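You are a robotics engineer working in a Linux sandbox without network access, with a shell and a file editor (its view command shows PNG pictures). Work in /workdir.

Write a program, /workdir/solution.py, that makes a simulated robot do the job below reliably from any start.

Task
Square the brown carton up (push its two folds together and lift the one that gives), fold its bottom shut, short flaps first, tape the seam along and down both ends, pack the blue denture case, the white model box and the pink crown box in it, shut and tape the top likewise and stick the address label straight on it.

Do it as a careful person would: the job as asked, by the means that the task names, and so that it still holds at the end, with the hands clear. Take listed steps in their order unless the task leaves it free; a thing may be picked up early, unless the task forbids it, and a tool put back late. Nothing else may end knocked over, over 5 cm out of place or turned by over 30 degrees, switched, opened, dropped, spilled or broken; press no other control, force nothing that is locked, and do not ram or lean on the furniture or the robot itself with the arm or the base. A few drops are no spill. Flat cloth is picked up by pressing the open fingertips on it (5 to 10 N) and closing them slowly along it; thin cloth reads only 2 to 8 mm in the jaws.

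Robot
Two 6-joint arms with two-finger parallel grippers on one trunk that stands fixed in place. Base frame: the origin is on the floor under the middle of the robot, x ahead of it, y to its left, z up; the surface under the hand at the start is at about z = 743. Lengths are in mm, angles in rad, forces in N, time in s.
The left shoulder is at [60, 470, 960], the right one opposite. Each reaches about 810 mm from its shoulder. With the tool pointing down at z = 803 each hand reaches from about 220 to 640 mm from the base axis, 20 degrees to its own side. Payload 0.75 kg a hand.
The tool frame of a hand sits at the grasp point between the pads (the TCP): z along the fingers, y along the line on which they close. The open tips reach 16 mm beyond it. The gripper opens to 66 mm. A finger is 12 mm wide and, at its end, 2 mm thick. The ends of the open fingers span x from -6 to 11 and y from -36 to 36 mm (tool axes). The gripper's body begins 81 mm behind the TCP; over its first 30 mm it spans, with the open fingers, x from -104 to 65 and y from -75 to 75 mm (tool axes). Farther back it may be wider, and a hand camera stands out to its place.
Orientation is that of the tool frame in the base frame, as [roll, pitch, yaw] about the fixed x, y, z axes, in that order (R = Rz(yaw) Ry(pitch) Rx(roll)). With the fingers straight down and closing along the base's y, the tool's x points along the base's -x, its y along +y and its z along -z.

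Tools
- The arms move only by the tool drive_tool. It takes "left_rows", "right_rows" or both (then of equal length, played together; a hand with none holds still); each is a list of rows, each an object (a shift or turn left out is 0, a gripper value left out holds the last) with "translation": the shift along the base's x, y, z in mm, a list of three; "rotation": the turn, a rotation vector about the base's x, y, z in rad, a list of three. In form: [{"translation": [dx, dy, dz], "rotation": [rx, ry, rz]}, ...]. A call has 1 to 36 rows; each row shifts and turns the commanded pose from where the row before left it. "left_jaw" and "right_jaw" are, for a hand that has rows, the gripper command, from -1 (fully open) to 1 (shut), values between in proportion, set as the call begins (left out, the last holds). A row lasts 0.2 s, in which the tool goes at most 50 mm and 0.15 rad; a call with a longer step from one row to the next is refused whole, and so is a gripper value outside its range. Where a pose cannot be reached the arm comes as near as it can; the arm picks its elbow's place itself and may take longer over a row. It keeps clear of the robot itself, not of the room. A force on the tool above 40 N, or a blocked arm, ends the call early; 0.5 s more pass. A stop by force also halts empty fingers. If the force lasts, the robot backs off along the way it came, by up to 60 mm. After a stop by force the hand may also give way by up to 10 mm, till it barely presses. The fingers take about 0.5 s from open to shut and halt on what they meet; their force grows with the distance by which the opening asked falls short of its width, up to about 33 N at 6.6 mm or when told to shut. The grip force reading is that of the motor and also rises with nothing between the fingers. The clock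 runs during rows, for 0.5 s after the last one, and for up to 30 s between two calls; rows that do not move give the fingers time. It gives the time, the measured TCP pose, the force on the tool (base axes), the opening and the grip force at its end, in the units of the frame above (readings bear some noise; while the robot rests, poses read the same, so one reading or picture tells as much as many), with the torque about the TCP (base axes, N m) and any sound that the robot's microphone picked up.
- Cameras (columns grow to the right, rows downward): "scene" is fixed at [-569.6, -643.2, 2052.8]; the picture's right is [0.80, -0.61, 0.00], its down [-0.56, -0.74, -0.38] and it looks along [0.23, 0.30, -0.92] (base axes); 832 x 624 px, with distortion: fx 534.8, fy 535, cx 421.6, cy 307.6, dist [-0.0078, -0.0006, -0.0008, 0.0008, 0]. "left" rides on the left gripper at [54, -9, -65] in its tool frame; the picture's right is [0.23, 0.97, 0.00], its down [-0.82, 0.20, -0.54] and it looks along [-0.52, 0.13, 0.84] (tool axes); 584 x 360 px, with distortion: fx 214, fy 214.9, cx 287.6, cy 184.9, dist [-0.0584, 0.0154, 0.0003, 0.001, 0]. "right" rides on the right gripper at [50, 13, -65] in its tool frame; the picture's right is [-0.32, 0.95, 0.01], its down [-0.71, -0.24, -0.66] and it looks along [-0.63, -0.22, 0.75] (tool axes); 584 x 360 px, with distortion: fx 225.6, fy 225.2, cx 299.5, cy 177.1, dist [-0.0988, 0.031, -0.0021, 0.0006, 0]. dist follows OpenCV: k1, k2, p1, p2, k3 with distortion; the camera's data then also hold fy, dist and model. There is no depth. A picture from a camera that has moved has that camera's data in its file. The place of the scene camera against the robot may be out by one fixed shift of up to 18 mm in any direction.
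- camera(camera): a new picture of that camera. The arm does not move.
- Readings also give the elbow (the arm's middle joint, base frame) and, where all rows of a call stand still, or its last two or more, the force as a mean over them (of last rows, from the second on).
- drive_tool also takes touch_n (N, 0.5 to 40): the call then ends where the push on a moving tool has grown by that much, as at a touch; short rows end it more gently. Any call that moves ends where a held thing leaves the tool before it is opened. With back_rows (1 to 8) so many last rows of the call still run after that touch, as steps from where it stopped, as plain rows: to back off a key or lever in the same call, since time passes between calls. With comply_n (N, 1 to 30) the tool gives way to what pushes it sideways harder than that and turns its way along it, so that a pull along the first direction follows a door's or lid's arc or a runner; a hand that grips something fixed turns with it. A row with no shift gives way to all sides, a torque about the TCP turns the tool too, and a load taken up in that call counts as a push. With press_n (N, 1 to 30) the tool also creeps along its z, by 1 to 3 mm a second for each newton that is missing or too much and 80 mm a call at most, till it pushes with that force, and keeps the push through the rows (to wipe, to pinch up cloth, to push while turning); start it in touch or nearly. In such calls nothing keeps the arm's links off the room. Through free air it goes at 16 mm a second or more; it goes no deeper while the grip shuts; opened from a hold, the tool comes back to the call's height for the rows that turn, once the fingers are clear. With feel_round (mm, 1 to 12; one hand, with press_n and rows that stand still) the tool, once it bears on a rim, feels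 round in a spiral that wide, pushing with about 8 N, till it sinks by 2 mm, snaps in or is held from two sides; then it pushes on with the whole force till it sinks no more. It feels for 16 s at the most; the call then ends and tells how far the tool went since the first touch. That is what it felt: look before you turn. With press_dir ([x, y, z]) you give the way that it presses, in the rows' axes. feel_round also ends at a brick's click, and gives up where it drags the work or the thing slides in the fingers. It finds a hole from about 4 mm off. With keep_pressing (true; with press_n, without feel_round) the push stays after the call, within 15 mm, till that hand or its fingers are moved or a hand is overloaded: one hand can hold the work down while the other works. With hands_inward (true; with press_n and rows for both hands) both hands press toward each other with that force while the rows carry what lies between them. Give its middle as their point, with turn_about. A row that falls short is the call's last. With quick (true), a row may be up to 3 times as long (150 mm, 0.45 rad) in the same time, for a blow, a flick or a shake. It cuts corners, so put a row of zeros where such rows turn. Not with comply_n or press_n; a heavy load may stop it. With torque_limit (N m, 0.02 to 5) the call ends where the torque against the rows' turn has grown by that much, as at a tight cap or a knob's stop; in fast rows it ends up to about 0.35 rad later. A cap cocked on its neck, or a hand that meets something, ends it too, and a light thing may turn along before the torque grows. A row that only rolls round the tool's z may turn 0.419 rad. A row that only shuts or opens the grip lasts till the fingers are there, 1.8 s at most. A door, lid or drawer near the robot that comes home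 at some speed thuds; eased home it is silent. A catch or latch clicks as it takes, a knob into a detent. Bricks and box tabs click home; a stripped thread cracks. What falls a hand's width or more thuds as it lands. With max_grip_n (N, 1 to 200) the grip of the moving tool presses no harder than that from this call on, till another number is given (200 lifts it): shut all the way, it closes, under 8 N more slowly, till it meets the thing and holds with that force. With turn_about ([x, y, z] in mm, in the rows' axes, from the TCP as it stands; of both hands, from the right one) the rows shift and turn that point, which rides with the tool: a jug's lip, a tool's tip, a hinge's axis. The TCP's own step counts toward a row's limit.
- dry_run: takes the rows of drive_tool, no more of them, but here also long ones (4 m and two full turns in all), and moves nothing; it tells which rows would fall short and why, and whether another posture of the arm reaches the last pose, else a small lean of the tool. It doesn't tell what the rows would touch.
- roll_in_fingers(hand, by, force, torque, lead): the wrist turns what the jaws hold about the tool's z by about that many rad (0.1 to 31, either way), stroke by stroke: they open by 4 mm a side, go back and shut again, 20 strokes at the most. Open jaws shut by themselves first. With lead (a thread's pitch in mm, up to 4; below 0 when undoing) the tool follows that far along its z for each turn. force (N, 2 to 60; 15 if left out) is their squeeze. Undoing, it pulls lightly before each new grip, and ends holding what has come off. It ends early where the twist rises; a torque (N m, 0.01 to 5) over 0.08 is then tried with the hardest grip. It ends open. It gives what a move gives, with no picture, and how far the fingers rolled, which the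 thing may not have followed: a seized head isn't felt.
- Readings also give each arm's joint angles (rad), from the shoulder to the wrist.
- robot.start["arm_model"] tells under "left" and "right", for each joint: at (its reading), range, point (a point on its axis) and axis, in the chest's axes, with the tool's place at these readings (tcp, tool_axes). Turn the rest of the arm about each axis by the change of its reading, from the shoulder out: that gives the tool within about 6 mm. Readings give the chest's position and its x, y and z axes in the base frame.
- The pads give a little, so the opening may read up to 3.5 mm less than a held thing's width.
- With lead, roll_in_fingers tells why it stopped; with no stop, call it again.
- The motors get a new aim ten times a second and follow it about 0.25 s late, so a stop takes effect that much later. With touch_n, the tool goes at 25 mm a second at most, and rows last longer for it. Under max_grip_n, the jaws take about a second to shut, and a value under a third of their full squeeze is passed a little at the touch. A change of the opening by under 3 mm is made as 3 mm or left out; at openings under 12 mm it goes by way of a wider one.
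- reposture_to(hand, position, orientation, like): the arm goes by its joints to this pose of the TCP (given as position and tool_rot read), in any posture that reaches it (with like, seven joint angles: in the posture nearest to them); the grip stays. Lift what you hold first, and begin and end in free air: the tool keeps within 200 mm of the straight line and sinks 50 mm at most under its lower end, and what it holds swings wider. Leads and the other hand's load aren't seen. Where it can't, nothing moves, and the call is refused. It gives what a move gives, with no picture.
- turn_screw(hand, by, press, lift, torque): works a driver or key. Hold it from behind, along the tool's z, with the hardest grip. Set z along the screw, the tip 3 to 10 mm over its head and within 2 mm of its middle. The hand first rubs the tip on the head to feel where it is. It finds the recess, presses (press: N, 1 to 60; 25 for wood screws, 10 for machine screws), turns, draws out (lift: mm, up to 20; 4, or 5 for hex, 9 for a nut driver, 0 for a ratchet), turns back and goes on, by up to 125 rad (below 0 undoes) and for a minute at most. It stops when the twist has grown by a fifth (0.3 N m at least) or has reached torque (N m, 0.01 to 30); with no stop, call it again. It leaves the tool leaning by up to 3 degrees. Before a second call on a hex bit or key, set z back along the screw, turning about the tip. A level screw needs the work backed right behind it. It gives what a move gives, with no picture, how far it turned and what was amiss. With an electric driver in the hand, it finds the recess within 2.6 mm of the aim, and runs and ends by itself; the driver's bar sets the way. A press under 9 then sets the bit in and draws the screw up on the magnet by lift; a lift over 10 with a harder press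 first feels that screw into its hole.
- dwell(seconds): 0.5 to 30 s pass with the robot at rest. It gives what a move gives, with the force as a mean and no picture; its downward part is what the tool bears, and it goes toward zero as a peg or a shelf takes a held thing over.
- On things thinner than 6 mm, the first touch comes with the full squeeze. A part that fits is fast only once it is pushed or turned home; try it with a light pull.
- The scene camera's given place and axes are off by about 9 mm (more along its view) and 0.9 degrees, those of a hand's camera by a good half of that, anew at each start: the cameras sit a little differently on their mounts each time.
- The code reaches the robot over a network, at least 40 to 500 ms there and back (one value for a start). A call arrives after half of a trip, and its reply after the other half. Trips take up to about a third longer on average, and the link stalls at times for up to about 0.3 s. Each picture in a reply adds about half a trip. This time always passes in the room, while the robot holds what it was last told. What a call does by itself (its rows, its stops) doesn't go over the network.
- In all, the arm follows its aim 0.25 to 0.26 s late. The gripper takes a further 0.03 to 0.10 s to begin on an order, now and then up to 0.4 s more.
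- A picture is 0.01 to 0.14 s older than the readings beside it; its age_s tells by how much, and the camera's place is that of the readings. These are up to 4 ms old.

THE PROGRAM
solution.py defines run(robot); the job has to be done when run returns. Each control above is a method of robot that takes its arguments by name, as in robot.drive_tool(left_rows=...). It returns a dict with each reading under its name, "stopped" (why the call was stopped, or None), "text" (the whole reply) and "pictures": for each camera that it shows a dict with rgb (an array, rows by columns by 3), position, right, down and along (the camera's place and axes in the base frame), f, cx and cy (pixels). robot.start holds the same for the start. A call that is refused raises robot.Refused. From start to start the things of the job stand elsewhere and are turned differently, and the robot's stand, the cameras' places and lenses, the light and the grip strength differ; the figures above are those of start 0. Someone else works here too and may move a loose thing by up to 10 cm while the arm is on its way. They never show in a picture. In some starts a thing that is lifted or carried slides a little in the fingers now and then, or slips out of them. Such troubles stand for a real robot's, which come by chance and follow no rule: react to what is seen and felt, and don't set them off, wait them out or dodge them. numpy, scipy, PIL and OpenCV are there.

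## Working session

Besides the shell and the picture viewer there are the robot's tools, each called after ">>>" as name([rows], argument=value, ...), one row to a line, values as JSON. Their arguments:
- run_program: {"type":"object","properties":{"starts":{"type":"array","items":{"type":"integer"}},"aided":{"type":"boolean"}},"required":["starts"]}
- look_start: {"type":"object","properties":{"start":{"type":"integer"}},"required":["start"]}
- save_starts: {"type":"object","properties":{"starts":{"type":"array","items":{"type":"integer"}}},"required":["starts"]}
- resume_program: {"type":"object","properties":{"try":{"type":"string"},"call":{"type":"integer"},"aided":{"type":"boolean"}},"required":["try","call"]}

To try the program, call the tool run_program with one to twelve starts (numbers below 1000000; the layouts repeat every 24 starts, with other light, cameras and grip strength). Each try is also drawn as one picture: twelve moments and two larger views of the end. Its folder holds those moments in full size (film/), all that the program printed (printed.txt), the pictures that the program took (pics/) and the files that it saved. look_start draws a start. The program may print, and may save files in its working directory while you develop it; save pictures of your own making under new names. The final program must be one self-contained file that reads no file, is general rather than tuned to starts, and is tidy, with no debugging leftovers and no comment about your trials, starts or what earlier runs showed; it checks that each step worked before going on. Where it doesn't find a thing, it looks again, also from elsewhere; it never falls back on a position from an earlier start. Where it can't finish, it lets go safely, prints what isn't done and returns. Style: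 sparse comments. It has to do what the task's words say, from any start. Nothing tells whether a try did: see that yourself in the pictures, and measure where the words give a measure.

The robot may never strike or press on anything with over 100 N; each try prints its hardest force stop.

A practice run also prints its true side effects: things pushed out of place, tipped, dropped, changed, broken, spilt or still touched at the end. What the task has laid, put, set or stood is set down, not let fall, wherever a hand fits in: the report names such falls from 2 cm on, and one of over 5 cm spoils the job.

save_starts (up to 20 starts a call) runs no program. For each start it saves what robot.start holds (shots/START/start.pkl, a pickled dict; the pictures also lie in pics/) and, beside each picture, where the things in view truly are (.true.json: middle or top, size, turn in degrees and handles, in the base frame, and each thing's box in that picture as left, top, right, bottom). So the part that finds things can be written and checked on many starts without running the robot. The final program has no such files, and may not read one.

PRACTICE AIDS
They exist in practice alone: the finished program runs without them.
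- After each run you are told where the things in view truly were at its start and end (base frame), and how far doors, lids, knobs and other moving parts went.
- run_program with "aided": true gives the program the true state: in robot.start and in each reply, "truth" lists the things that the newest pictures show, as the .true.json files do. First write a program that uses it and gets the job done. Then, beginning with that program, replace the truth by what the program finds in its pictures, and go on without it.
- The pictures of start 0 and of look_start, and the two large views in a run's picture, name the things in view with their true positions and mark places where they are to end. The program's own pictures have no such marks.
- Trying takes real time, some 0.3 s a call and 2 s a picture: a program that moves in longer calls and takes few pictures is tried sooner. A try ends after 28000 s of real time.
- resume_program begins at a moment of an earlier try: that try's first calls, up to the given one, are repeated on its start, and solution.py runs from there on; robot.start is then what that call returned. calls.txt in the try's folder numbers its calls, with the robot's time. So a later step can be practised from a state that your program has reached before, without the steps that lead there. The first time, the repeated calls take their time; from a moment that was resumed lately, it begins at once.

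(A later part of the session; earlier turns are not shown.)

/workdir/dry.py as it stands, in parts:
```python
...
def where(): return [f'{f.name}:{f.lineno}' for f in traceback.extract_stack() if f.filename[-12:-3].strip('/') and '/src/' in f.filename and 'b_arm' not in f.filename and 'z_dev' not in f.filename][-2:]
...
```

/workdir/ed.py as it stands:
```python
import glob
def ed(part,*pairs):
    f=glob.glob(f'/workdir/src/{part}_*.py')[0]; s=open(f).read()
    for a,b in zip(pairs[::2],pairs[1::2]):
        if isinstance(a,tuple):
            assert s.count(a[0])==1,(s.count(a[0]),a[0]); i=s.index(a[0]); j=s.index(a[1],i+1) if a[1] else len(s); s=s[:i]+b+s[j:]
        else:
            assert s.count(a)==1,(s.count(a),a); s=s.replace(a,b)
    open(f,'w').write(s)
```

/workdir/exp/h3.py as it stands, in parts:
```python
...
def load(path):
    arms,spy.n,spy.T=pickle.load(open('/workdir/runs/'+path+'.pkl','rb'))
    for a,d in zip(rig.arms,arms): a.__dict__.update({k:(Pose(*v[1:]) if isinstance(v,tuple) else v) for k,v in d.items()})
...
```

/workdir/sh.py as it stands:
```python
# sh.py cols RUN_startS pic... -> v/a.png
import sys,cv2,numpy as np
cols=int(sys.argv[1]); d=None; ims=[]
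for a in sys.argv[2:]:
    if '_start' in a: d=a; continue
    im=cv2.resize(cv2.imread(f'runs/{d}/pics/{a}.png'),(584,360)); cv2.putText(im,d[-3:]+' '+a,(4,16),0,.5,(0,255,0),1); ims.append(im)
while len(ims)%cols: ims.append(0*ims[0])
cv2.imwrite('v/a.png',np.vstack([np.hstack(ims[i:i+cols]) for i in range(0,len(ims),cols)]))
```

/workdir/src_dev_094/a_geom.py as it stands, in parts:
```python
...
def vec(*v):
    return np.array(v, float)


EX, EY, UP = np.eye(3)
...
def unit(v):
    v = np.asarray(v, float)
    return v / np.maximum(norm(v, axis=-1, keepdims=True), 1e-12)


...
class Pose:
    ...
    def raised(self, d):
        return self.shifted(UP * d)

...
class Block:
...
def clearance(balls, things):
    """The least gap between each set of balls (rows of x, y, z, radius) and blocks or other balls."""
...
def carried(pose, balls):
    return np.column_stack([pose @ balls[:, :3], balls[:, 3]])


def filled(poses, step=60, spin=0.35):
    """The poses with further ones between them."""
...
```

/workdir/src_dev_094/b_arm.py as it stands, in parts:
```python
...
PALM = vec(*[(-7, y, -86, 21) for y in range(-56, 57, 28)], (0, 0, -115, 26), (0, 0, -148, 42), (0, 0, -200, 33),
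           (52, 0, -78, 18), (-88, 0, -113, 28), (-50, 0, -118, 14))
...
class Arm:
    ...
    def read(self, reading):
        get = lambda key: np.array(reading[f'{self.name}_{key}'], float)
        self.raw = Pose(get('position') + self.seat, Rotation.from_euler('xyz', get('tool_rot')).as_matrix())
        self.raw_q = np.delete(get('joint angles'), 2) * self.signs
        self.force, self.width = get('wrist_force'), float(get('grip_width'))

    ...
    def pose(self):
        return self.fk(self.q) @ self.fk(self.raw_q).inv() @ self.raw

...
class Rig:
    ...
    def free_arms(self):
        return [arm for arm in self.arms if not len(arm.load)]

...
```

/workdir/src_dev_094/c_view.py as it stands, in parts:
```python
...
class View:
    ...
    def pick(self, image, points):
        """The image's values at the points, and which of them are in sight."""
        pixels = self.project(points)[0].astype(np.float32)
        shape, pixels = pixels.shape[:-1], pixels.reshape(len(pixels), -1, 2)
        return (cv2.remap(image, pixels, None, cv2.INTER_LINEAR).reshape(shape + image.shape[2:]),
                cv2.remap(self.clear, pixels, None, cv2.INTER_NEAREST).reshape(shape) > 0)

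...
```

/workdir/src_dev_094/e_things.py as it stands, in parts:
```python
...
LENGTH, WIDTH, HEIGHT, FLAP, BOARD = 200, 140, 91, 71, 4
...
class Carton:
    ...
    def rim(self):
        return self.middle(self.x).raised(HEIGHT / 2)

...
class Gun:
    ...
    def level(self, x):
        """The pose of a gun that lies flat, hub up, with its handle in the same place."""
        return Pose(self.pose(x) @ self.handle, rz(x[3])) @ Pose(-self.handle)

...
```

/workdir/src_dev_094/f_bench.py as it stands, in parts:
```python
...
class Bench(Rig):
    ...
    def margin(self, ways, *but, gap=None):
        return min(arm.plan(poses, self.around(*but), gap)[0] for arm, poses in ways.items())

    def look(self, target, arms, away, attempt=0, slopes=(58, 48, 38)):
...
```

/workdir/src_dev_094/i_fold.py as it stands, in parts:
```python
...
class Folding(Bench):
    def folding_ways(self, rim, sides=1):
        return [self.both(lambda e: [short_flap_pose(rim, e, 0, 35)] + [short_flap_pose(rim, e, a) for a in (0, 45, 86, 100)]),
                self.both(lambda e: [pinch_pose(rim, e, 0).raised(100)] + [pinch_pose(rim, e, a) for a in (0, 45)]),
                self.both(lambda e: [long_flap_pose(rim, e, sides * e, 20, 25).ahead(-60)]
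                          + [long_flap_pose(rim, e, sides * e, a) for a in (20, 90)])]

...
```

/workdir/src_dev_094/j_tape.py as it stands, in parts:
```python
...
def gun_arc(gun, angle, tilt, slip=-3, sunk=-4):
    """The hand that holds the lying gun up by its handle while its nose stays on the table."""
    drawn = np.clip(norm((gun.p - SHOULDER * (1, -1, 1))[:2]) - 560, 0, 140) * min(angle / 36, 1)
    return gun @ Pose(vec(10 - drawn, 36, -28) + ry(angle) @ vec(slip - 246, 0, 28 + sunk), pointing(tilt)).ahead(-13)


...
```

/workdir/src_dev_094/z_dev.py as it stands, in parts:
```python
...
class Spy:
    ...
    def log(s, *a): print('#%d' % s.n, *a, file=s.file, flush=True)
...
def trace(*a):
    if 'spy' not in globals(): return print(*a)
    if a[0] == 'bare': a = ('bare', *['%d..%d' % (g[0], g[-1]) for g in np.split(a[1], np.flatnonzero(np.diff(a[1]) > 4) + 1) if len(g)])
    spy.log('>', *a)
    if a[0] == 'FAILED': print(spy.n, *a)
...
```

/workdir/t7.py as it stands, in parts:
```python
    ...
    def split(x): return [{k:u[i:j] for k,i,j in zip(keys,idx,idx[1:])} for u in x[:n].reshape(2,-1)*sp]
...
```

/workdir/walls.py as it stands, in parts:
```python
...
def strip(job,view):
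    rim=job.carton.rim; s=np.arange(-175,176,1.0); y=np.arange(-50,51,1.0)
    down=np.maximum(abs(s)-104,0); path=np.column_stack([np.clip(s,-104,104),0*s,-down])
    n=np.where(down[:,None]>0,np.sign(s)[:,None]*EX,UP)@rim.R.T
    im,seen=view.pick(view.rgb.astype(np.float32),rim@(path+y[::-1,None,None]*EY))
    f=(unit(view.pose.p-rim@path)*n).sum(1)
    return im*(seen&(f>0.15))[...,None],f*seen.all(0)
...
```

View /workdir/v/a.png

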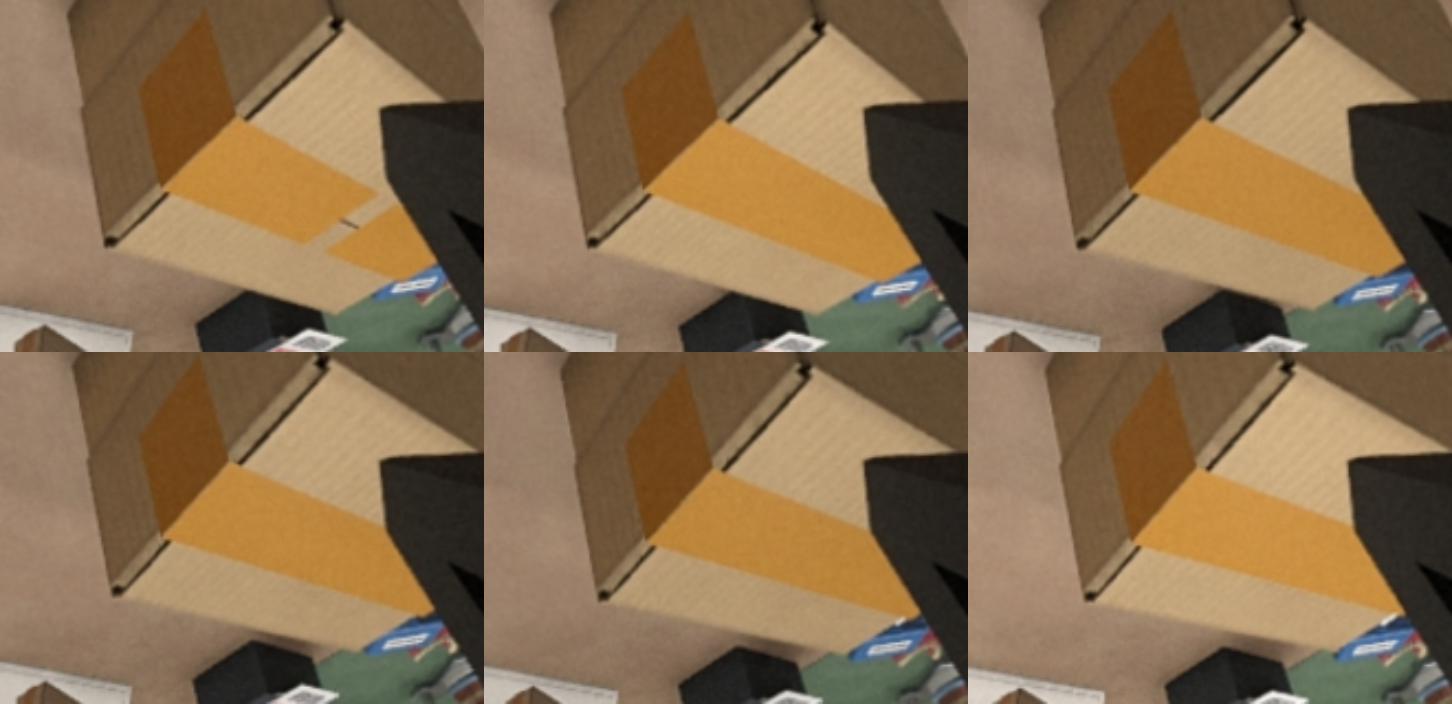

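```bash
cd /workdir && python3 - <<'EOF'
import glob,json
F={}
for d in glob.glob('runs/0[89]*_start*'):
    try: F[int(d.split('start')[1])]=[round(json.load(open(f'{d}/pics/000_{s}.json'))['f']) for s in ('left','right')]
    except Exception as e: pass
print(sorted(v[0] for v in F.values())); print(sorted(v[1] for v in F.values())); print({k:v for k,v in sorted(F.items()) if k>=200 or max(v)>270})
EOF
ls runs/095_start221/pics/*.png | sed 's/.*\///; s/.png//; s/_left/l/; s/_right/r/' | sort -n | paste -sd' ' | cut -c200-3000
```

```text
[184, 184, 186, 191, 192, 196, 196, 197, 198, 199, 200, 202, 202, 204, 204, 204, 205, 206, 210, 210, 212, 212, 212, 212, 214, 214, 214, 214, 215, 216, 216, 218, 218, 219, 219, 219, 220, 221, 223, 225, 225, 227, 229, 230, 231, 232, 232, 234, 234, 236, 238, 238, 239, 239, 240, 240, 240, 242, 247, 250, 254, 256, 261, 265, 269, 277, 285]
[182, 182, 186, 190, 191, 192, 194, 196, 198, 201, 202, 202, 203, 204, 204, 206, 206, 206, 207, 208, 208, 210, 211, 211, 211, 212, 213, 213, 214, 215, 215, 216, 216, 217, 217, 217, 219, 222, 222, 222, 223, 223, 226, 229, 229, 229, 230, 231, 232, 234, 235, 237, 238, 239, 240, 241, 244, 246, 248, 250, 253, 253, 254, 257, 260, 282, 288]
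{38: [184, 288], 109: [285, 191], 114: [277, 223], 212: [247, 214], 213: [265, 196], 214: [197, 202], 215: [212, 202], 216: [230, 223], 217: [240, 222], 218: [216, 219], 219: [198, 232], 220: [239, 282], 221: [212, 204], 222: [238, 234], 223: [212, 206]}
 151l 152r 165l 166r 202l 203r 229l 230r 235l 236r 255l 256r 295l 296r 315l 316r 333l 334r 352l 353r 357r 360r 378l 382l 388l 391l 398l 401l 407l 410l 414l 418l 441l 444l 447l 451l 455l 461l 464l 468l 471l 494l 497l 504l 507l 513l 516l 533r 536r 540l 541r 544l 547r 573l 574r 578l 579r 606l 607r 612l 613r 619l 623l 645l 649l 653l 654r 659r 663r 684r 687r 694l 700l 719l 723l 727l 728r 733r 739r 763r 766r 774l 780l 803l 806l 810l 811r 817r 823r 840r 843r 863l 864r 886l 887r 921l 922r 940l 941r 957l 958r 962r 965r 981l 984l 990l 993l 999l 1002l 1008l 1011l 1015l 1019l 1040l 1043l 1046l 1050l 1053l 1059l 1063l 1069l 1072l 1078l 1081l 1085l 1088l 1109l 1113l 1119l 1122l 1128l 1131l 1137l 1140l 1156r 1159r 1163l 1164r 1168l 1171r 1175r 1178r 1194l 1197l 1203l 1206l 1212l 1215l 1219l 1222l 1248l 1251l 1257l 1260l 1266l 1269l 1285r 1289r 1293l 1294r 1297l 1300r 1304l 1307l 1313l 1324r 1327r 1334r 1337r 1362l 1363r 1367l 1368r
```

```bash
cd /workdir && python3 sh.py 3 095_start221 1164_right 1168_left 1171_right 1294_right 1297_left 1300_right
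```

```text
(no output)
```

View /workdir/v/a.png

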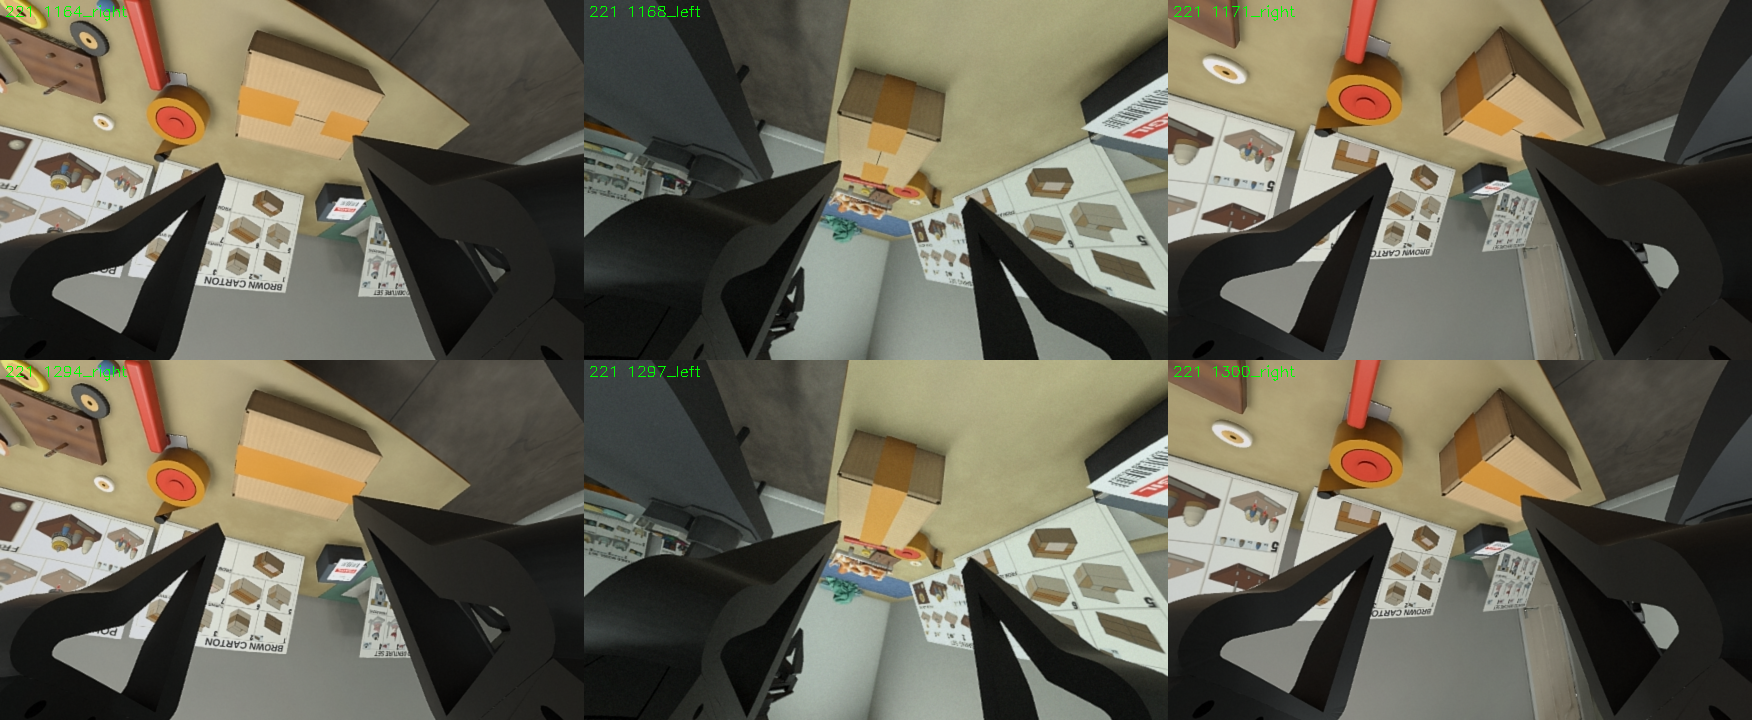

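```bash
cd /workdir && export OMP_NUM_THREADS=1 && python3 - <<'EOF'
from ed import ed
ed('j',
("        for arm in self.free_arms():\n            views += self.look(rim @ (-104", "        self.carton.taped = (votes"),
"""        along = np.array([s for s in range(-144, 145, 4) if not 96 < abs(s) < 112])
        for attempt, away in ((2, 300), (0, 370), (1, 370)):
            for arm in self.free_arms():
                views += self.look(rim @ (-104 * arm.side, 0, -25), [arm], away, attempt, (40, 48, 32))
            votes = sum(tape_votes(view, rim, along) for view in views)
            if votes.all() or len(self.right.load):
                break
            trace('unseen', along[votes == 0])
""",
"SHOWN = 60, 85, -20\n",
'''def tape_votes(view, rim, along):
    """Positive where the seam looks warmer in colour than the card beside it, zero where it is out of sight."""
    down = np.maximum(abs(along) - 104, 0)
    path = np.column_stack([np.clip(along, -104, 104), 0 * along, -down])
    normals = np.where(down[:, None] > 0, np.sign(along)[:, None] * EX, UP) @ rim.R.T
    facing = np.maximum((unit(view.pose.p - rim @ path) * normals).sum(1), 0)
    tone, seen = view.pick(view.tone, rim @ (path + vec(-12, -6, 6, 12, -44, -36, 36, 44)[:, None, None] * EY))
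    warmth = np.ma.array(tone[..., 1:].sum(-1), mask=~seen)
    return seen[:4].all(0) * facing ** 2 * (warmth[:4].mean(0) - warmth[4:].mean(0) - 0.2).filled(0)


SHOWN = 60, 85, -20
''')
EOF
grep -n -A18 'def bare_spots' src/j_tape.py; awk '{print $4}' runs/095_start213/calls.txt | sort | uniq -c; grep -n -i 'stop\|force' runs/095_start213/calls.txt | head; cat runs/095_start213/printed.txt | cut -c1-200; ls runs/095_start213/pics/*.png | sed 's/.*\///; s/.png//; s/_left/l/; s/_right/r/' | sort -n | paste -sd' ' | cut -c200-3000
```

```text
255:    def bare_spots(self):
256-        """The places along the seam and down the ends, from the middle, that show no tape."""
257-        self.carton.taped = True
258-        self.put(self.carton, changed(self.carton.x, range(5, 9), 90))
259-        views, rim = self.locate_carton(), self.carton.rim
260-        along = np.array([s for s in range(-144, 145, 4) if not 96 < abs(s) < 112])
261-        for attempt, away in ((2, 300), (0, 370), (1, 370)):
262-            for arm in self.free_arms():
263-                views += self.look(rim @ (-104 * arm.side, 0, -25), [arm], away, attempt, (40, 48, 32))
264-            votes = sum(tape_votes(view, rim, along) for view in views)
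265-            if votes.all() or len(self.right.load):
266-                break
267-            trace('unseen', along[votes == 0])
268-        self.carton.taped = (votes[abs(along) < 100] > 0).mean() > 0.28
269-        return along[votes <= 0]
270-
271-    def tape_ends(self, ends):
272-        if not len(self.right.load):
273-            self.take_gun()
    165 camera
    632 drive_tool
    140 dwell
     31 reposture_to
Setback: stopped in row 5 (right hand): the force on the tool passed its limit at 51 N (the readings are from after the stop); the commanded pose is now the measured one.
 150l 151r 164l 165r 177l 178r 214l 215r 242l 243r 247l 248r 267l 268r 302l 303r 321l 322r 326r 330r 339r 342r 347l 348r 352l 355r 359r 362r 378l 381l 388l 391l 397l 400l 405l 408l 431l 434l 437l 442l 445l 451l 454l 461l 464l 470l 473l 477l 481l 504l 507l 518r 521r 526l 527r 530l 533r 559l 560r 564l 565r 590l 591r 595l 596r 600l 601r 606l 613l 633l 636l 641l 642r 648l 654l 670l 673l 679l 680r 686l 691l 708l 711l 734l 735r 757l 758r 790l 791r 808l 809r 813r 816r 834l 837l 841l 844l 865l 868l 872l 876l 879l 885l 888l 894l 897l 903l 906l 911l 914l 935l 938l 949r 953r 957l 958r 961l 964r 968l 971l 976l 987r 990r 996r 999r 1024l 1025r 1029l 1030r
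```

View /workdir/runs/095_start213/film.png

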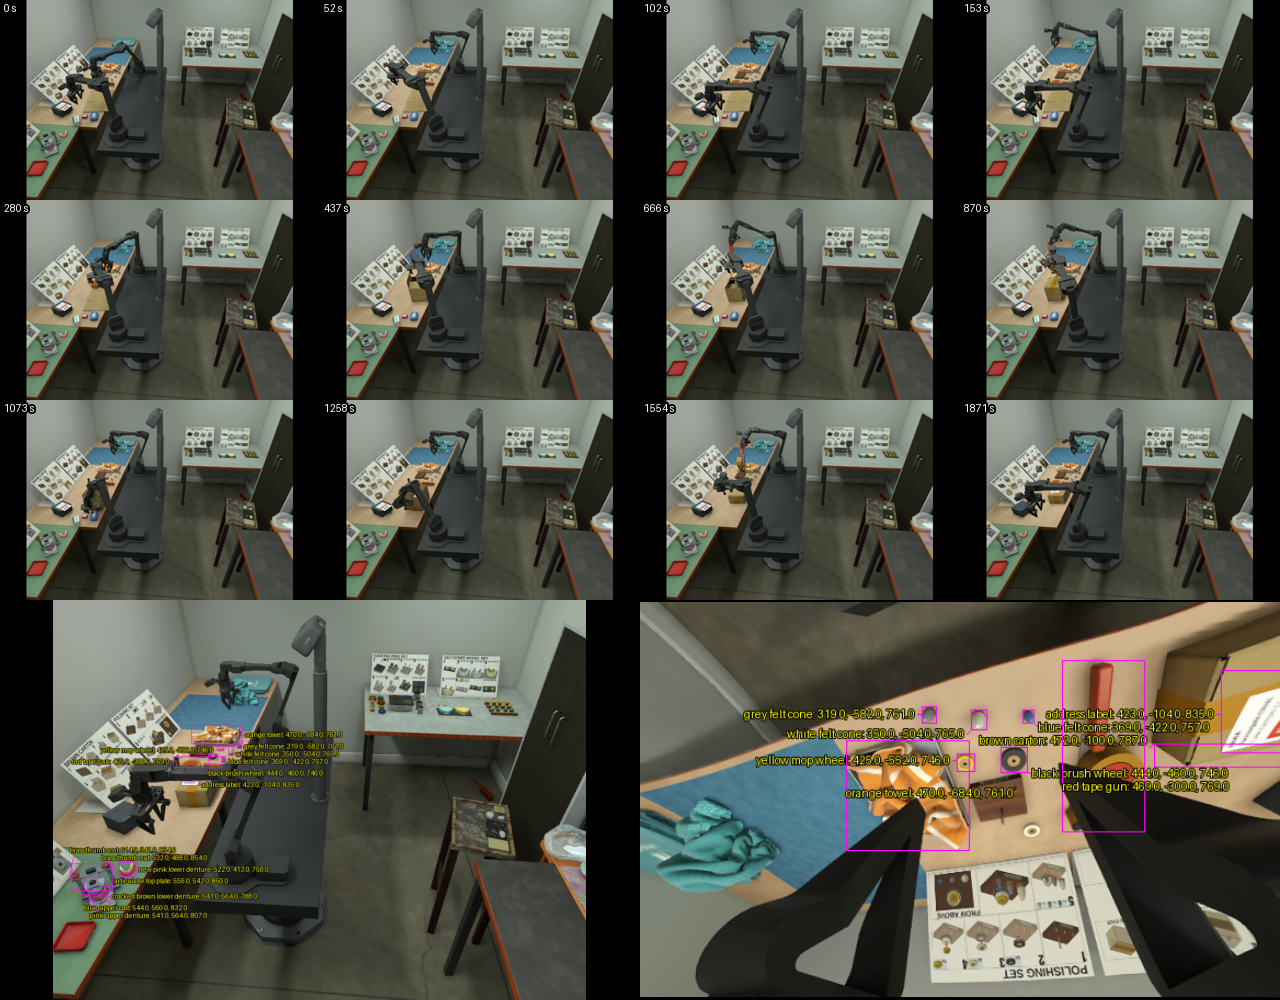

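```bash
cd /workdir && python3 sh.py 3 095_start213 326_right 330_right 339_right 342_right 359_right 362_right; for p in 326_right 330_right 359_right 362_right; do cut -c1-150 runs/095_start213/pics/$p.json; echo; done; sed -n 237,254p src/b_arm.py; grep -n -A16 'def confirm' src/f_bench.py; ls runs/095_start213/pics/*.png | sed 's/.*\///' | awk -F_ '$1<=330' | wc -l; awk '$4=="camera"{n++; if(n>=54 && n<=62) print n, $0}' runs/095_start213/calls.txt
```

```text
{"position": [316.3, -300.6, 885.1], "right": [0.3194, 0.9476, 0.0044], "down": [0.6594, -0.2256, 0.7172], "along": [0.6805, -0.2262, -0.697], "f": 19

{"position": [326.2, -298.2, 880.4], "right": [0.3339, 0.9412, 0.0506], "down": [0.6201, -0.2597, 0.7402], "along": [0.7099, -0.2158, -0.6704], "f": 1

{"position": [313.1, -301.8, 876.0], "right": [0.3026, 0.9531, -0.0141], "down": [0.6758, -0.2041, 0.7083], "along": [0.6722, -0.2238, -0.7057], "f": 

{"position": [314.0, -301.4, 858.1], "right": [0.3116, 0.9501, -0.0145], "down": [0.6716, -0.2094, 0.7108], "along": [0.6722, -0.2313, -0.7033], "f": 

    def move(self, ways, step=35, spin=0.11, tries=3, **options):
        """Takes each arm along straight lines through its poses, in step with the other."""
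        ways = {a: [a.goal] + (w if isinstance(w, list) else [w]) for a, w in ways.items()}
        tracks = {a: [] for a in ways}
        for leg in range(1, max(map(len, ways.values()), default=0)):
            ends = {a: w[leg - 1:leg + 1] for a, w in ways.items() if leg < len(w)}
            rows = max(a.steps_to(b, step, spin) for a, b in ends.values())
            for (arm, (a, b)), i in itertools.product(ends.items(), range(rows)):
                last = (tracks[arm] or [arm.goal_q])[-1]
                q = arm.ik(a.toward(b, (i + 1) / rows), last)
                if arm.room(q) < min(-0.04, arm.room(last)):
                    raise Failed(f'the {arm.name} arm does not reach {b.p.round()}')
                tracks[arm].append(q)
        if self.play(tracks, **options):
            return
        if 'left the tool' not in self.stopped or not tries:
            raise Failed(self.stopped)
        self.move({arm: way[-1] for arm, way in ways.items()}, step, spin, tries - 1, **options)
168:    def confirm(self, thing, arm):
169-        """Makes sure from close by that a thing has not been moved."""
170-        outline = Outline(thing.blocks, thing.x, self.pictures(arm), step=4)
171-        guesses = [thing.x] + outline.sweep(thing.x, 9, range(-4, 5, 2), 1.5)
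172-        x, share = max((outline.refine(x, (2, 2, 1, 2), (4, 3, 2, 1.5, 1)) for x in guesses), key=lambda f: f[1])
173-        if not self.accept(thing, x, share - 0.13):
174-            raise Failed(f'the {thing.name} is not where it was')
175-
176-    def attempt(self, step):
177-        """Tells whether the step got through, and takes the hands back if not."""
178-        try:
179-            step()
180-        except Failed as trouble:
181-            trace('trouble', trouble, [f.name for f in traceback.extract_tb(trouble.__traceback__)[1:]])
182-            print(f'Setback: {trouble}.')
183-            with contextlib.suppress(Failed):
184-                self.back_off()
59
54 281 530.6 s camera
55 285 538.9 s camera
56 288 541.4 s camera
57 297 552.5 s camera
58 300 556.4 s camera
59 305 564.0 s camera
60 306 564.2 s camera
61 309 569.5 s camera
62 312 575.1 s camera
```

View /workdir/v/a.png

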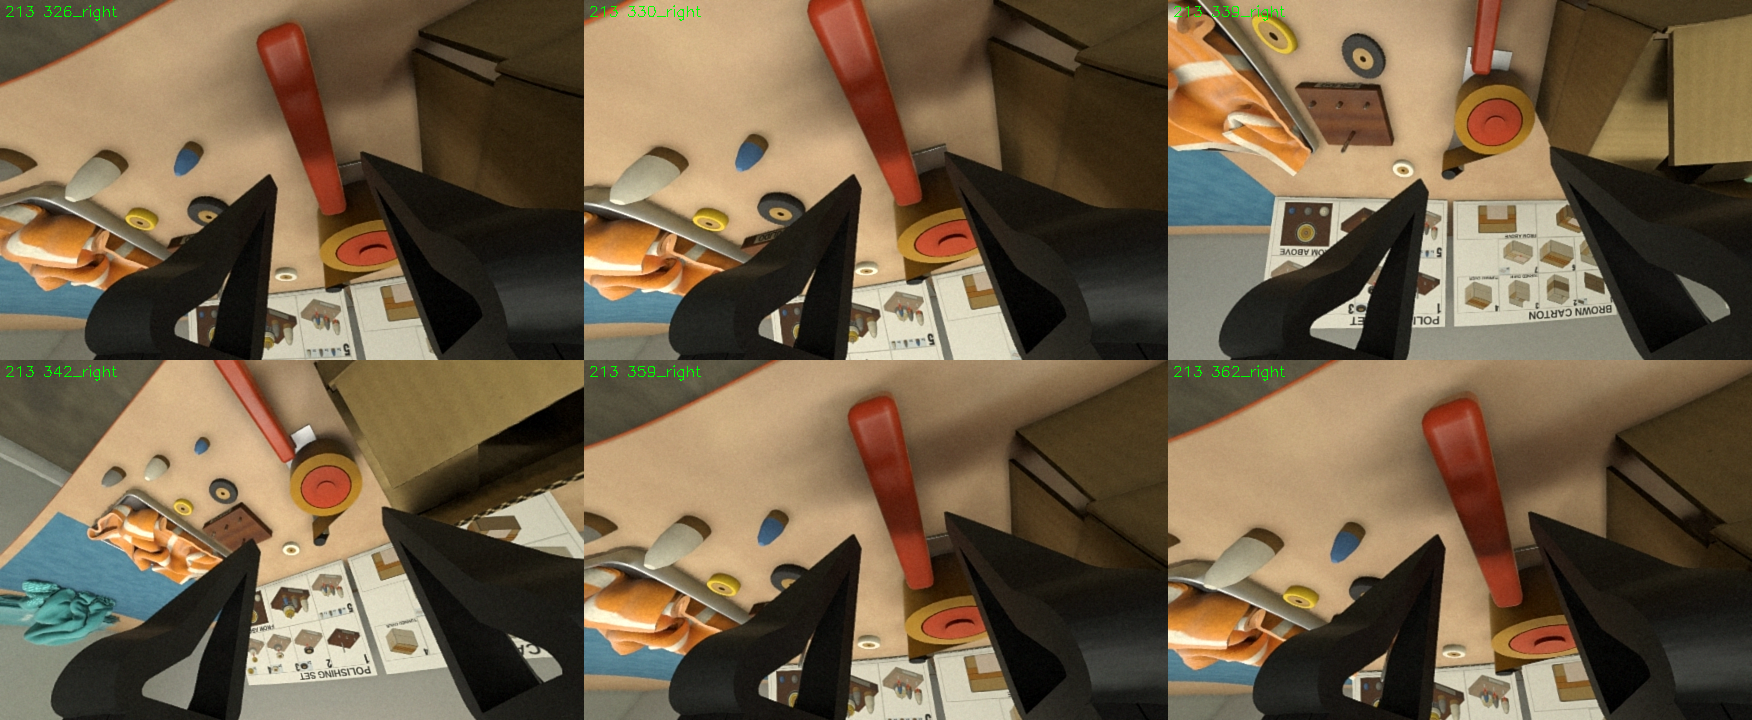

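```bash
cd /workdir && sed -n '192,300p' src/f_bench.py; grep -n -A32 'def slide_for' src/*.py | cut -d- -f3- | cut -c1-190
```

```text
src/g_turn.py:107:    def slide_for(self, spots, margin, levels):
        """Slides the carton to a better spot while its margin for the next step is too small."""
        for enough in levels:
            here = margin(frame(self.carton.x))
            if here >= enough:
                return
            spot, better = choose(spots(), lambda s: min(margin(s), 4 * self.plan_slide(s)[1]), 18)
            trace('turn to', 'slide', spot.p[:2], round(spot.yaw), round(here), round(better))
            if better < here + 3:
                return
            if self.attempt(lambda: self.clamp(self.plan_slide(spot)[0], 56)):
                self.put(self.carton, changed(self.carton.x, range(4), (*spot.p, spot.yaw)))
            self.locate_carton()
```

```bash
cd /workdir && sed -n '14,106p;121,200p' src/g_turn.py | cut -c1-190; grep -n -A10 'def margin\|def around\|def elbow_room' src/b_arm.py src/f_bench.py | cut -d- -f3- | cut -c1-190; grep -n -A3 '^FINGER\|^PALM' src/b_arm.py
```

```text
def clamping_way(stages, end, grip):
    return ([clamp_pose(stages[0], end, grip, 22, 16).raised(60), clamp_pose(stages[0], end, grip, 13, 4)]
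            + [clamp_pose(stage, end, grip) for stage in stages]
            + [clamp_pose(stages[-1], end, grip, 15, 6), clamp_pose(stages[-1], end, grip, 32, 18).raised(90)])


def turning_grips(carton):
    place = (-44, 22) if not carton.lying else (-26, 43) if carton.lower else (-12, 44)
    return [(*place, roll, 12) for roll in ((74, 66, 82, 58, 90, 48) if carton.lying and carton.lower else (45, 60, 33))]


CLAMP = 36
YAWS = range(-94, -60, 6)


class Turning(Bench):
    def room_cost(self, placed, yaw, border, flaps=0):
        outline = placed(rim_points(104, 74 + flaps / 2) - EY * flaps / 2)
        return (((yaw + 79) / 15) ** 2 + beyond(-self.table_room(placed(rim_points(104, 74))).min(1), -border, 8)
                + beyond(-self.elbow_room(outline, 'carton').min(1), -45, 12))

    def turning_spots(self, **room):
        return self.spots(lambda placed, yaw: self.room_cost(placed, yaw, 10, **room)
                          + beyond(distance(self.left, placed(NONE)[:, 0]), 640, 60)
                          + beyond(distance(self.right, placed(NONE)[:, 0]), 490, 35), YAWS)

    def work_spots(self):
        """Spots around the one at which the two arms have the most play for folding and taping."""
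        return self.spots(lambda placed, yaw: self.room_cost(placed, yaw, 24) + ((yaw + 84) / 5) ** 2
                          + ((distance(self.left, placed(NONE)[:, 0]) - 678) / 22) ** 2
                          + ((distance(self.right, placed(NONE)[:, 0]) - 475) / 25) ** 2, range(-95, -74, 4))

    def standing_room(self, *spots):
        outlines = np.array([spot @ rim_points(104, 74) for spot in spots])
        return min(self.elbow_room(outlines, 'carton').min(), self.table_room(outlines).min() + 25)

    def landing_room(self, spot, swing):
        """The room behind a carton that comes down aslant, with its foot swung out that far."""
        return self.elbow_room(spot @ (rim_points(104, 74) + swing * EY), 'carton').min()

    def clamping_ways(self, stages, grips):
        found = self.both(lambda e: choose((clamping_way(stages, e, grip) for grip in grips),
                                           lambda way: self.margin({self.arms[e > 0]: way}, 'carton', gap=CLAMP)))
        return {arm: way for arm, (way, _) in found.items()}, min(margin for _, margin in found.values())

    def lifting_margin(self, carton, spot):
        middle = spot.raised(carton.middle(np.zeros(5)).p[2])
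        return self.clamping_ways([middle, middle.raised(55)], turning_grips(carton))[1]

    def plan_turn(self, carton, spot):
        grips = turning_grips(carton)
        near, far = HEIGHT / 2 + FLAP * (carton.flaps[NEAR] < 45), HEIGHT / 2 + FLAP * (not carton.lower)
        bulk = span((0, -74, -far - 1), (0, 74, near + 1)).corners @ rx(90 * carton.lying).T
        start = frame(carton.x) @ Pose(EX * sind(carton.x[4]) * grips[0][carton.lying])
        stages = [start.raised(carton.middle(carton.x).p[2] - self.floor)]
        for t, lift in [(0, 12), (0, 55)] + [(t, 55) for t in np.linspace(0, 1, 7)[1:]] + [(1, 12), (1, 0)]:
            stage = start.toward(spot, t) @ Pose(R=rx(-90 * t))
            stages.append(stage.raised(lift - (bulk @ stage.R[2]).min()))
        ways, margin = self.clamping_ways(stages, grips)
        swing = carton.lying * (22 if carton.lower else 42)
        return ways, min(margin, 2 * self.standing_room(spot) - 20, self.landing_room(spot, swing))

    def plan_slide(self, spot):
        top = WIDTH if self.carton.lying else self.carton.rim.p[2] - self.floor
        start = frame(self.carton.x) @ Pose(EX * sind(self.carton.x[4]) * 50 * self.carton.lying)
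        stages = [start.toward(spot, t) for t in np.linspace(0, 1, 10)] + [spot]
        ways, margin = self.clamping_ways(stages, [(0, top - 21, 0, tilt) for tilt in (12, 22, 33, 48)])
        return ways, min(margin, self.standing_room(*stages) - min(self.standing_room(start) - 5, 3))

    def clamp(self, ways, gap):
        self.reach(ways, gap)
        self.move({arm: way[1] for arm, way in ways.items()})
        self.settle(*self.arms, within=2)
        self.move({arm: way[2] for arm, way in ways.items()}, 5)
        for first, last in ((2, 2), (3, 5), (6, 8), (9, 11), (12, 12)):
            squeeze = 6.5 * unit(ways[self.right][last].p - ways[self.left][last].p)
            self.move({arm: way[first:last + 1] for arm, way in ways.items()}, 6 if first == last else 15, hold=2 * (first == last),
                      pushes=self.both(lambda e: -e * squeeze))
        self.press(self.both(lambda e: NONE))
        self.move({arm: way[13:] for arm, way in ways.items()}, 15)

    def turn_over(self, spots, later, gap):
        """Takes the carton between both hands and gives it a quarter turn away from the robot. Tells whether it turned."""
        spot, _ = choose(spots, lambda s: m - 50 if (m := later(s)) < 0 else min(m, self.plan_turn(self.carton, s)[1]))
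        trace('turn to', spot.p[:2], round(spot.yaw), round(_))
        outcomes = self.carton.turned(spot), self.carton
        self.attempt(lambda: self.clamp(self.plan_turn(self.carton, spot)[0], gap))
        self.things['carton'] += outcomes[0].blocks(outcomes[0].x)
        views = self.look(outcomes[0].middle(outcomes[0].x).p, self.arms, 370)
        self.carton, _ = choose(outcomes, lambda carton: carton.find(views, None, self.floor)[1], 0.5)
        self.locate_carton()
        return self.carton is outcomes[0]


src/b_arm.py:196:    def around(self, *but):
        return [thing for name, things in self.things.items() if name not in but for thing in things]

    def obstacles(self, arm):
        other = self.other(arm)
        return self.around() + [other.balls(other.q) * (1, 1, 1, 1.6)]

    def play(self, tracks, pushes=None, gaps=None, hold=0, **options):
        """Runs the arms along lists of postures. Tells whether they got through."""
        pushes, gaps = pushes or {}, gaps or {}
        arms = [a for a in self.arms if a in tracks or a in gaps or a in pushes]

src/f_bench.py:118:    def elbow_room(self, points, *but):
        """How far points on the table lie from the things on it."""
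        balls = np.concatenate([points + 15 * UP, np.zeros(points.shape[:-1] + (1,))], -1)
        return clearance(balls[..., None, :], self.around('table', 'clutter', *but))

    def table_room(self, points):
        column, row = np.moveaxis((points[..., :2] - AREA[0]) / 5, -1, 0)
        return ndimage.map_coordinates(self.space, [row, column], order=1, cval=-99)

    def spots(self, cost, yaws, cell=20):
        """Frames on the table, the cheapest first. The cost gets a function that places points in all frames."""

src/f_bench.py:134:    def margin(self, ways, *but, gap=None):
        return min(arm.plan(poses, self.around(*but), gap)[0] for arm, poses in ways.items())

    def look(self, target, arms, away, attempt=0, slopes=(58, 48, 38)):
        arms = [arm for arm in arms if distance(arm, target) < 850] or arms[:1]
        for arm in sorted(arms, key=lambda arm: arm.side * arm.pose.p[1]):
            others = self.obstacles(arm)
            bearing = heading(target - arm.shoulder) + arm.side * (0, 35, -30)[attempt % 3]
            options = (looking(arm, target, bearing + arm.side * b, slope, away + more)
                       for more in (0, 50, 100, 170) for b in (0, 25, -25) for slope in slopes)
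            self.reach({arm: [choose(options, lambda pose: arm.plan([pose], others, OPEN)[0], 20)[0]]}, OPEN)
10:FINGER = vec((2, 2, 11, 5), (1, 4, 0, 8), (-1, 7, -15, 12), (-12, 11, -35, 13), (6, 11, -35, 13), (-20, 13, -55, 14),
11-             (8, 13, -55, 14))
12:PALM = vec(*[(-7, y, -86, 21) for y in range(-56, 57, 28)], (0, 0, -115, 26), (0, 0, -148, 42), (0, 0, -200, 33),
13-           (52, 0, -78, 18), (-88, 0, -113, 28), (-50, 0, -118, 14))
14-NO_LOAD = np.zeros((0, 4))
15-STAND = span((-200, -600, 0), (187, 600, 845))
```

```bash
cd /workdir && export OMP_NUM_THREADS=1 && grep -n -A8 '^def clearance\|^def carried\|^def span' src/*.py | cut -d- -f3- | cut -c1-170; grep -n 'gun_home' src/*.py dry.py | cut -c1-170; python3 - <<'EOF'
from ed import ed
ed('j', "    def carry_gun(self, play=0):",
'''    def gun_room(self, rim):
        """How far the hand that takes the gun stays from the carton."""
        hand = gun_arc(self.gun.level(self.gun.x), 0, 5)
        return clearance(carried(hand, PALM), [Block(rim.raised(-50), (LENGTH + 8, WIDTH + 8, 200))])

    def carry_gun(self, play=0):''',
"""        right, gun = self.right, self.gun
""", """        right, gun = self.right, self.gun
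        trace('gun room', round(self.gun_room(self.carton.rim)))
""")
EOF
cat dry2.sh; grep -n 'trace' dry.py dry_more.py | cut -c1-260
```

```text
src/a_geom.py:184:def span(low, high):
    return Block(Pose((vec(*low) + high) / 2), vec(*high) - low)


src/a_geom.py:188:def clearance(balls, things):
    """The least gap between each set of balls (rows of x, y, z, radius) and blocks or other balls."""
    balls = np.asarray(balls)
    flat = balls.reshape(-1, 4)
    gaps = [t.distance(flat[:, :3]) if isinstance(t, Block) else (cdist(flat[:, :3], t[:, :3]) - t[:, 3]).min(1, initial=999)
            for t in things]
    return (np.min(gaps, axis=0) - flat[:, 3]).reshape(balls.shape[:-1]).min(-1)


src/a_geom.py:197:def carried(pose, balls):
    return np.column_stack([pose @ balls[:, :3], balls[:, 3]])


def filled(poses, step=60, spin=0.35):
    """The poses with further ones between them."""
    out = poses[:1]
    for a, b in zip(poses, poses[1:]):
        n = a.steps_to(b, step, spin)
src/f_bench.py:46:        self.floor, self.space, self.gun_home = BENCH, None, None
src/f_bench.py:86:        self.gun_home = self.gun.x
src/j_tape.py:120:        right, place, (slip, _, sunk, swing) = self.right, self.gun.pose(self.gun_home), self.held.x[:4]
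src/j_tape.py:146:        self.put(self.gun, self.gun_home)
src/j_tape.py:301:        astray = norm(wrap(self.gun.x - self.gun_home, 360)) > 30
src/z_dev.py:43:    if isinstance(job, Job) and not hasattr(job, 'gun_home'):
src/z_dev.py:44:        job.gun_home, job.in_hand = job.gun.x, None; job.packed = {b: vec(39 * s, 0, 0) for b, s in getattr(job, 'packed', {}).items()}
src/z_dev.py:49:        job.gun.x = vec(*job.gun.x, 0, 0); job.gun_home = job.gun.x if job.gun_home is None else vec(*job.gun_home[:4], 0, 0)
#!/bin/bash
# dry2.sh 'steps' [flags]: all 24 layouts on two CPUs
cd /workdir; export OMP_NUM_THREADS=1; s="$1"; shift
python3 dry.py "$s" $(seq 0 11) "$@" > /tmp/d1 2>&1 & python3 dry.py "$s" $(seq 12 23) "$@" > /tmp/d2 2>&1; wait
cat /tmp/d1 /tmp/d2 | sed -E 's/ +/ /g; s/ calls.*cpu/ cpu/; s/left/L/g; s/right/R/g; s/turn to|pack |\. ?/ /g; s/[][]//g; s/ +/ /g' | awk '/^[0-9]+ sim/{print $0 b; b=""; next}{b=b " |" $0} END{print b}'
dry.py:3:def where(): return [f'{f.name}:{f.lineno}' for f in traceback.extract_stack() if f.filename[-12:-3].strip('/') and '/src/' in f.filename and 'b_arm' not in f.filename and 'z_dev' not in f.filename][-2:]
dry.py:27:if '-v' not in sys.argv: trace=lambda *a:a[0] in('turn to','label','trouble')+('pack',)*('-p' in sys.argv) and print('  ',*a)
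dry.py:34:    except Failed as e: print('   FAILED',step,e,[f.name+':%d'%f.lineno for f in traceback.extract_tb(e.__traceback__)[2:]])
dry_more.py:9:    r=_p(s,tracks,pushes,gaps,**o); s.heard='rip, rip'; names=[f.name for f in traceback.extract_stack()]
dry_more.py:21:    if {'pack','move_box'} & {f.name for f in traceback.extract_stack()}:
dry_more.py:65:    if '-r' in sys.argv and 'lay_gun' in [f.name for f in traceback.extract_stack()]: print('   route',[deg(q).round().astype(int).tolist() for q in c],'maxtilt',round(max(deg(np.arccos(-a.fk(q).R[2,2])) for p,r in zip(c,c[1:]) for q in between(
```

```bash
cd /workdir && export OMP_NUM_THREADS=1 && sed -i "s/a\[0\] in('turn to','label','trouble')/a[0] in('turn to','label','trouble','gun room')/" dry.py && ./dry2.sh "$(cut -d' ' -f2- ALL) finish" > /tmp/before.txt 2>&1; python3 - <<'EOF'
import re
for l in open('/tmp/before.txt'):
    if l.strip(): print(l.split()[0], re.findall(r'gun room (-?\d+)',l), re.findall(r'FAILED.*|trouble[^|]*',l), end=' | ')
EOF
```

```text
0 ['164', '205'] [] | 1 ['205', '200'] [] | 2 ['49', '49'] [] | 3 ['101', '101'] [] | 4 ['115', '95'] [] | 5 ['65', '82'] [] | 6 ['258', '243'] [] | 7 ['89', '70'] [] | 8 ['89', '93'] [] | 9 ['120', '79'] [] | 10 ['51', '91'] [] | 11 ['219', '208'] [] | 12 ['205', '210'] [] | 13 ['128', '128'] [] | 14 ['104', '127'] [] | 15 ['46', '46'] [] | 16 ['173', '192'] [] | 17 ['87', '24'] [] | 18 ['100', '100'] [] | 19 ['62', '82'] [] | 20 ['145', '185'] [] | 21 ['7', '30'] [] | 22 ['45', '55'] [] | 23 ['119', '134'] [] | 
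```

```bash
cd /workdir && export OMP_NUM_THREADS=1 && python3 - <<'EOF'
from ed import ed
ed('y', "return min([self.margin(ways, 'carton') for ways in self.folding_ways(rim)]",
 "return min([self.gun_room(rim) - 15] + [self.margin(ways, 'carton') for ways in self.folding_ways(rim)]")
EOF
./dry2.sh "$(cut -d' ' -f2- ALL) finish" > /tmp/after.txt 2>&1; diff <(sed -E 's/sim [^|]*//' /tmp/before.txt) <(sed -E 's/sim [^|]*//' /tmp/after.txt) | cut -c1-330
ls runs/095_start214/pics/*.png | sed 's/.*\///; s/.png//; s/_left/l/; s/_right/r/' | sort -n | paste -sd' ' | cut -c200-3000; grep -n 'reposture' runs/095_start214/calls.txt | awk '{printf "%s(%s) ",$1,$2}' | sed -E 's/[0-9]+://g'
```

```text
22c22
< 21 | 400 -120 -79 12 | gun room 7 |slant 20 fr 24 | 380 -40 -94 8 | 380 0 -94 9 | slide 400 -100 -83 -373 19 | gun room 30 |slant 20 fr 22 | label 35 90 12
---
> 21 | 400 -100 -79 5 | gun room 26 |slant 20 fr 22 | 380 -40 -94 8 | 380 0 -94 9 | slide 380 -100 -87 -373 19 | gun room 34 |slant 20 fr 24 | label 35 90 12
 150l 151r 164l 165r 201l 202r 229l 230r 234l 235r 258l 259r 293l 294r 311l 312r 316r 319r 333l 337l 341l 344l 367l 370l 373l 377l 380l 384l 388l 410l 413l 419l 423l 438r 441r 446l 447r 450l 453r 478l 479r 483l 484r 510l 511r 516l 517r 521l 522r 527l 531l 543l 544r 547r 550r 554l 557l 562l 566l 581l 584l 588l 589r 595r 598r 614r 617r 623l 629l 645l 648l 652l 653r 658r 665r 683r 686r 691l 692r 698l 701l 727l 728r 731r 734r 760l 761r 788l 789r 823l 824r 842l 843r 865l 866r 870r 873r 888l 891l 895l 899l 920l 923l 926l 930l 933l 940l 943l 947l 950l 970l 973l 988r 991r 995l 996r 999l 1002r 1006l 1009l 1013l 1022r 1025r 1033r 1037r 1061l 1062r 1066l 1067r
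2(8.0) 4(10.8) 44(70.2) 52(82.9) 103(162.4) 111(175.3) 172(319.8) 175(326.3) 188(351.1) 191(361.0) 202(380.3) 217(409.1) 225(430.3) 250(473.0) 379(730.2) 387(747.6) 406(780.8) 409(787.1) 422(812.6) 425(822.2) 436(841.7) 439(849.4) 453(874.5) 456(883.1) 486(934.2) 488(939.4) 665(1276.8) 667(1280.8) 679(1302.9) 682(1310.7) 695(1331.3) 698(1339.7) 704(1351.4) 707(1359.1) 722(1382.9) 725(1391.9) 732(1409.2) 759(1453.4) 784(1505.0) 799(1530.3) 913(1762.7) 920(1779.2) 962(1854.7) 963(1855.6) 991(1901.6) 
```

```bash
cd /workdir && export OMP_NUM_THREADS=1 && cat > t21.py <<'EOF'
# offline check of tape_votes on dumped views
exec(open('t1.py').read())
import glob
n=0
for f in sorted(glob.glob('runs/092_start1*/log.txt')):
    print(f,[l.strip()[:60] for l in open(f) if '> bare' in l])
EOF
python3 t21.py | cut -c1-200 | head -3; ls runs/092_start112/*.pkl | wc -l; grep -n 'def undump' -A14 t1.py src/z_dev.py env.py | cut -c1-200 | head -30; grep -n 'bare_spots\|> bare\|dump' runs/092_start112/log.txt | cut -c1-80 | head; ls runs/092_start112/*.pkl | sed 's/.*\///' | paste -sd' ' | cut -c1-900
```

```text
runs/092_start101/log.txt []
runs/092_start103/log.txt ['#417 > bare', '#865 > bare']
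runs/092_start107/log.txt ['#457 > bare', '#908 > bare']
118
src/z_dev.py:41:def undump(name):
src/z_dev.py-42-    o = Un(open(name, 'rb')).load(); job = o[0] if isinstance(o, tuple) else o
src/z_dev.py-43-    if isinstance(job, Job) and not hasattr(job, 'gun_home'):
src/z_dev.py-44-        job.gun_home, job.in_hand = job.gun.x, None; job.packed = {b: vec(39 * s, 0, 0) for b, s in getattr(job, 'packed', {}).items()}
src/z_dev.py-45-        for a in job.arms: a.least_width = -1
src/z_dev.py-46-        for b, (s, r, p, d) in zip(job.boxes, (((83,57,38),8,(.625,.425,0),(3,4,2)),((78,54,46),0,(1,.3,.35),0),((45,37,25),4.5,(.74,.415,0),(0,1,2)))):
src/z_dev.py-47-            b.size, b.radius, b.patch, b.tumbled, b.upright = vec(*s), r, p, False, True; b.x[4:] += d
src/z_dev.py-48-    if isinstance(job, Job) and job.gun.x is not None and len(job.gun.x) == 4:
src/z_dev.py-49-        job.gun.x = vec(*job.gun.x, 0, 0); job.gun_home = job.gun.x if job.gun_home is None else vec(*job.gun_home[:4], 0, 0)
src/z_dev.py-50-        if hasattr(job, 'held'): job.held.x = job.held.x - vec(0, 0, 4 * ('x' in job.held.__dict__), 0, 0, 0)
src/z_dev.py-51-    if isinstance(job, Job):
src/z_dev.py-52-        for a in job.arms: a.__dict__.setdefault('adrift', False)
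src/z_dev.py-53-    return o
src/z_dev.py-54-def trace(*a):
src/z_dev.py-55-    if 'spy' not in globals(): return print(*a)
305:#443 > bare
718:#899 > bare
120.pkl 150.pkl 188.pkl 219.pkl 293.pkl 443.pkl 473.pkl 503.pkl 612.pkl 633.pkl 708.pkl 899.pkl 965.pkl 968.pkl v126.pkl v130.pkl v147.pkl v150.pkl v155.pkl v188.pkl v214.pkl v219.pkl v238.pkl v276.pkl v293.pkl v297.pkl v300.pkl v314.pkl v317.pkl v321.pkl v324.pkl v344.pkl v347.pkl v350.pkl v354.pkl v357.pkl v363.pkl v366.pkl v372.pkl v375.pkl v381.pkl v384.pkl v388.pkl v391.pkl v410.pkl v413.pkl v429.pkl v432.pkl v437.pkl v440.pkl v443.pkl v468.pkl v473.pkl v498.pkl v503.pkl v508.pkl v513.pkl v516.pkl v539.pkl v542.pkl v548.pkl v554.pkl v560.pkl v574.pkl v577.pkl v583.pkl v588.pkl v594.pkl v608.pkl v611.pkl v633.pkl v656.pkl v691.pkl v708.pkl v712.pkl v715.pkl v732.pkl v735.pkl v741.pkl v744.pkl v750.pkl v753.pkl v759.pkl v762.pkl v766.pkl v769.pkl v790.pkl v793.pkl v796.pkl v800.pkl v803.pkl v809.pkl v812.pkl v818.pkl v821.pkl v825.pkl v828.pkl v850.pkl v853.pkl v859.pkl v862.pkl v868.
```

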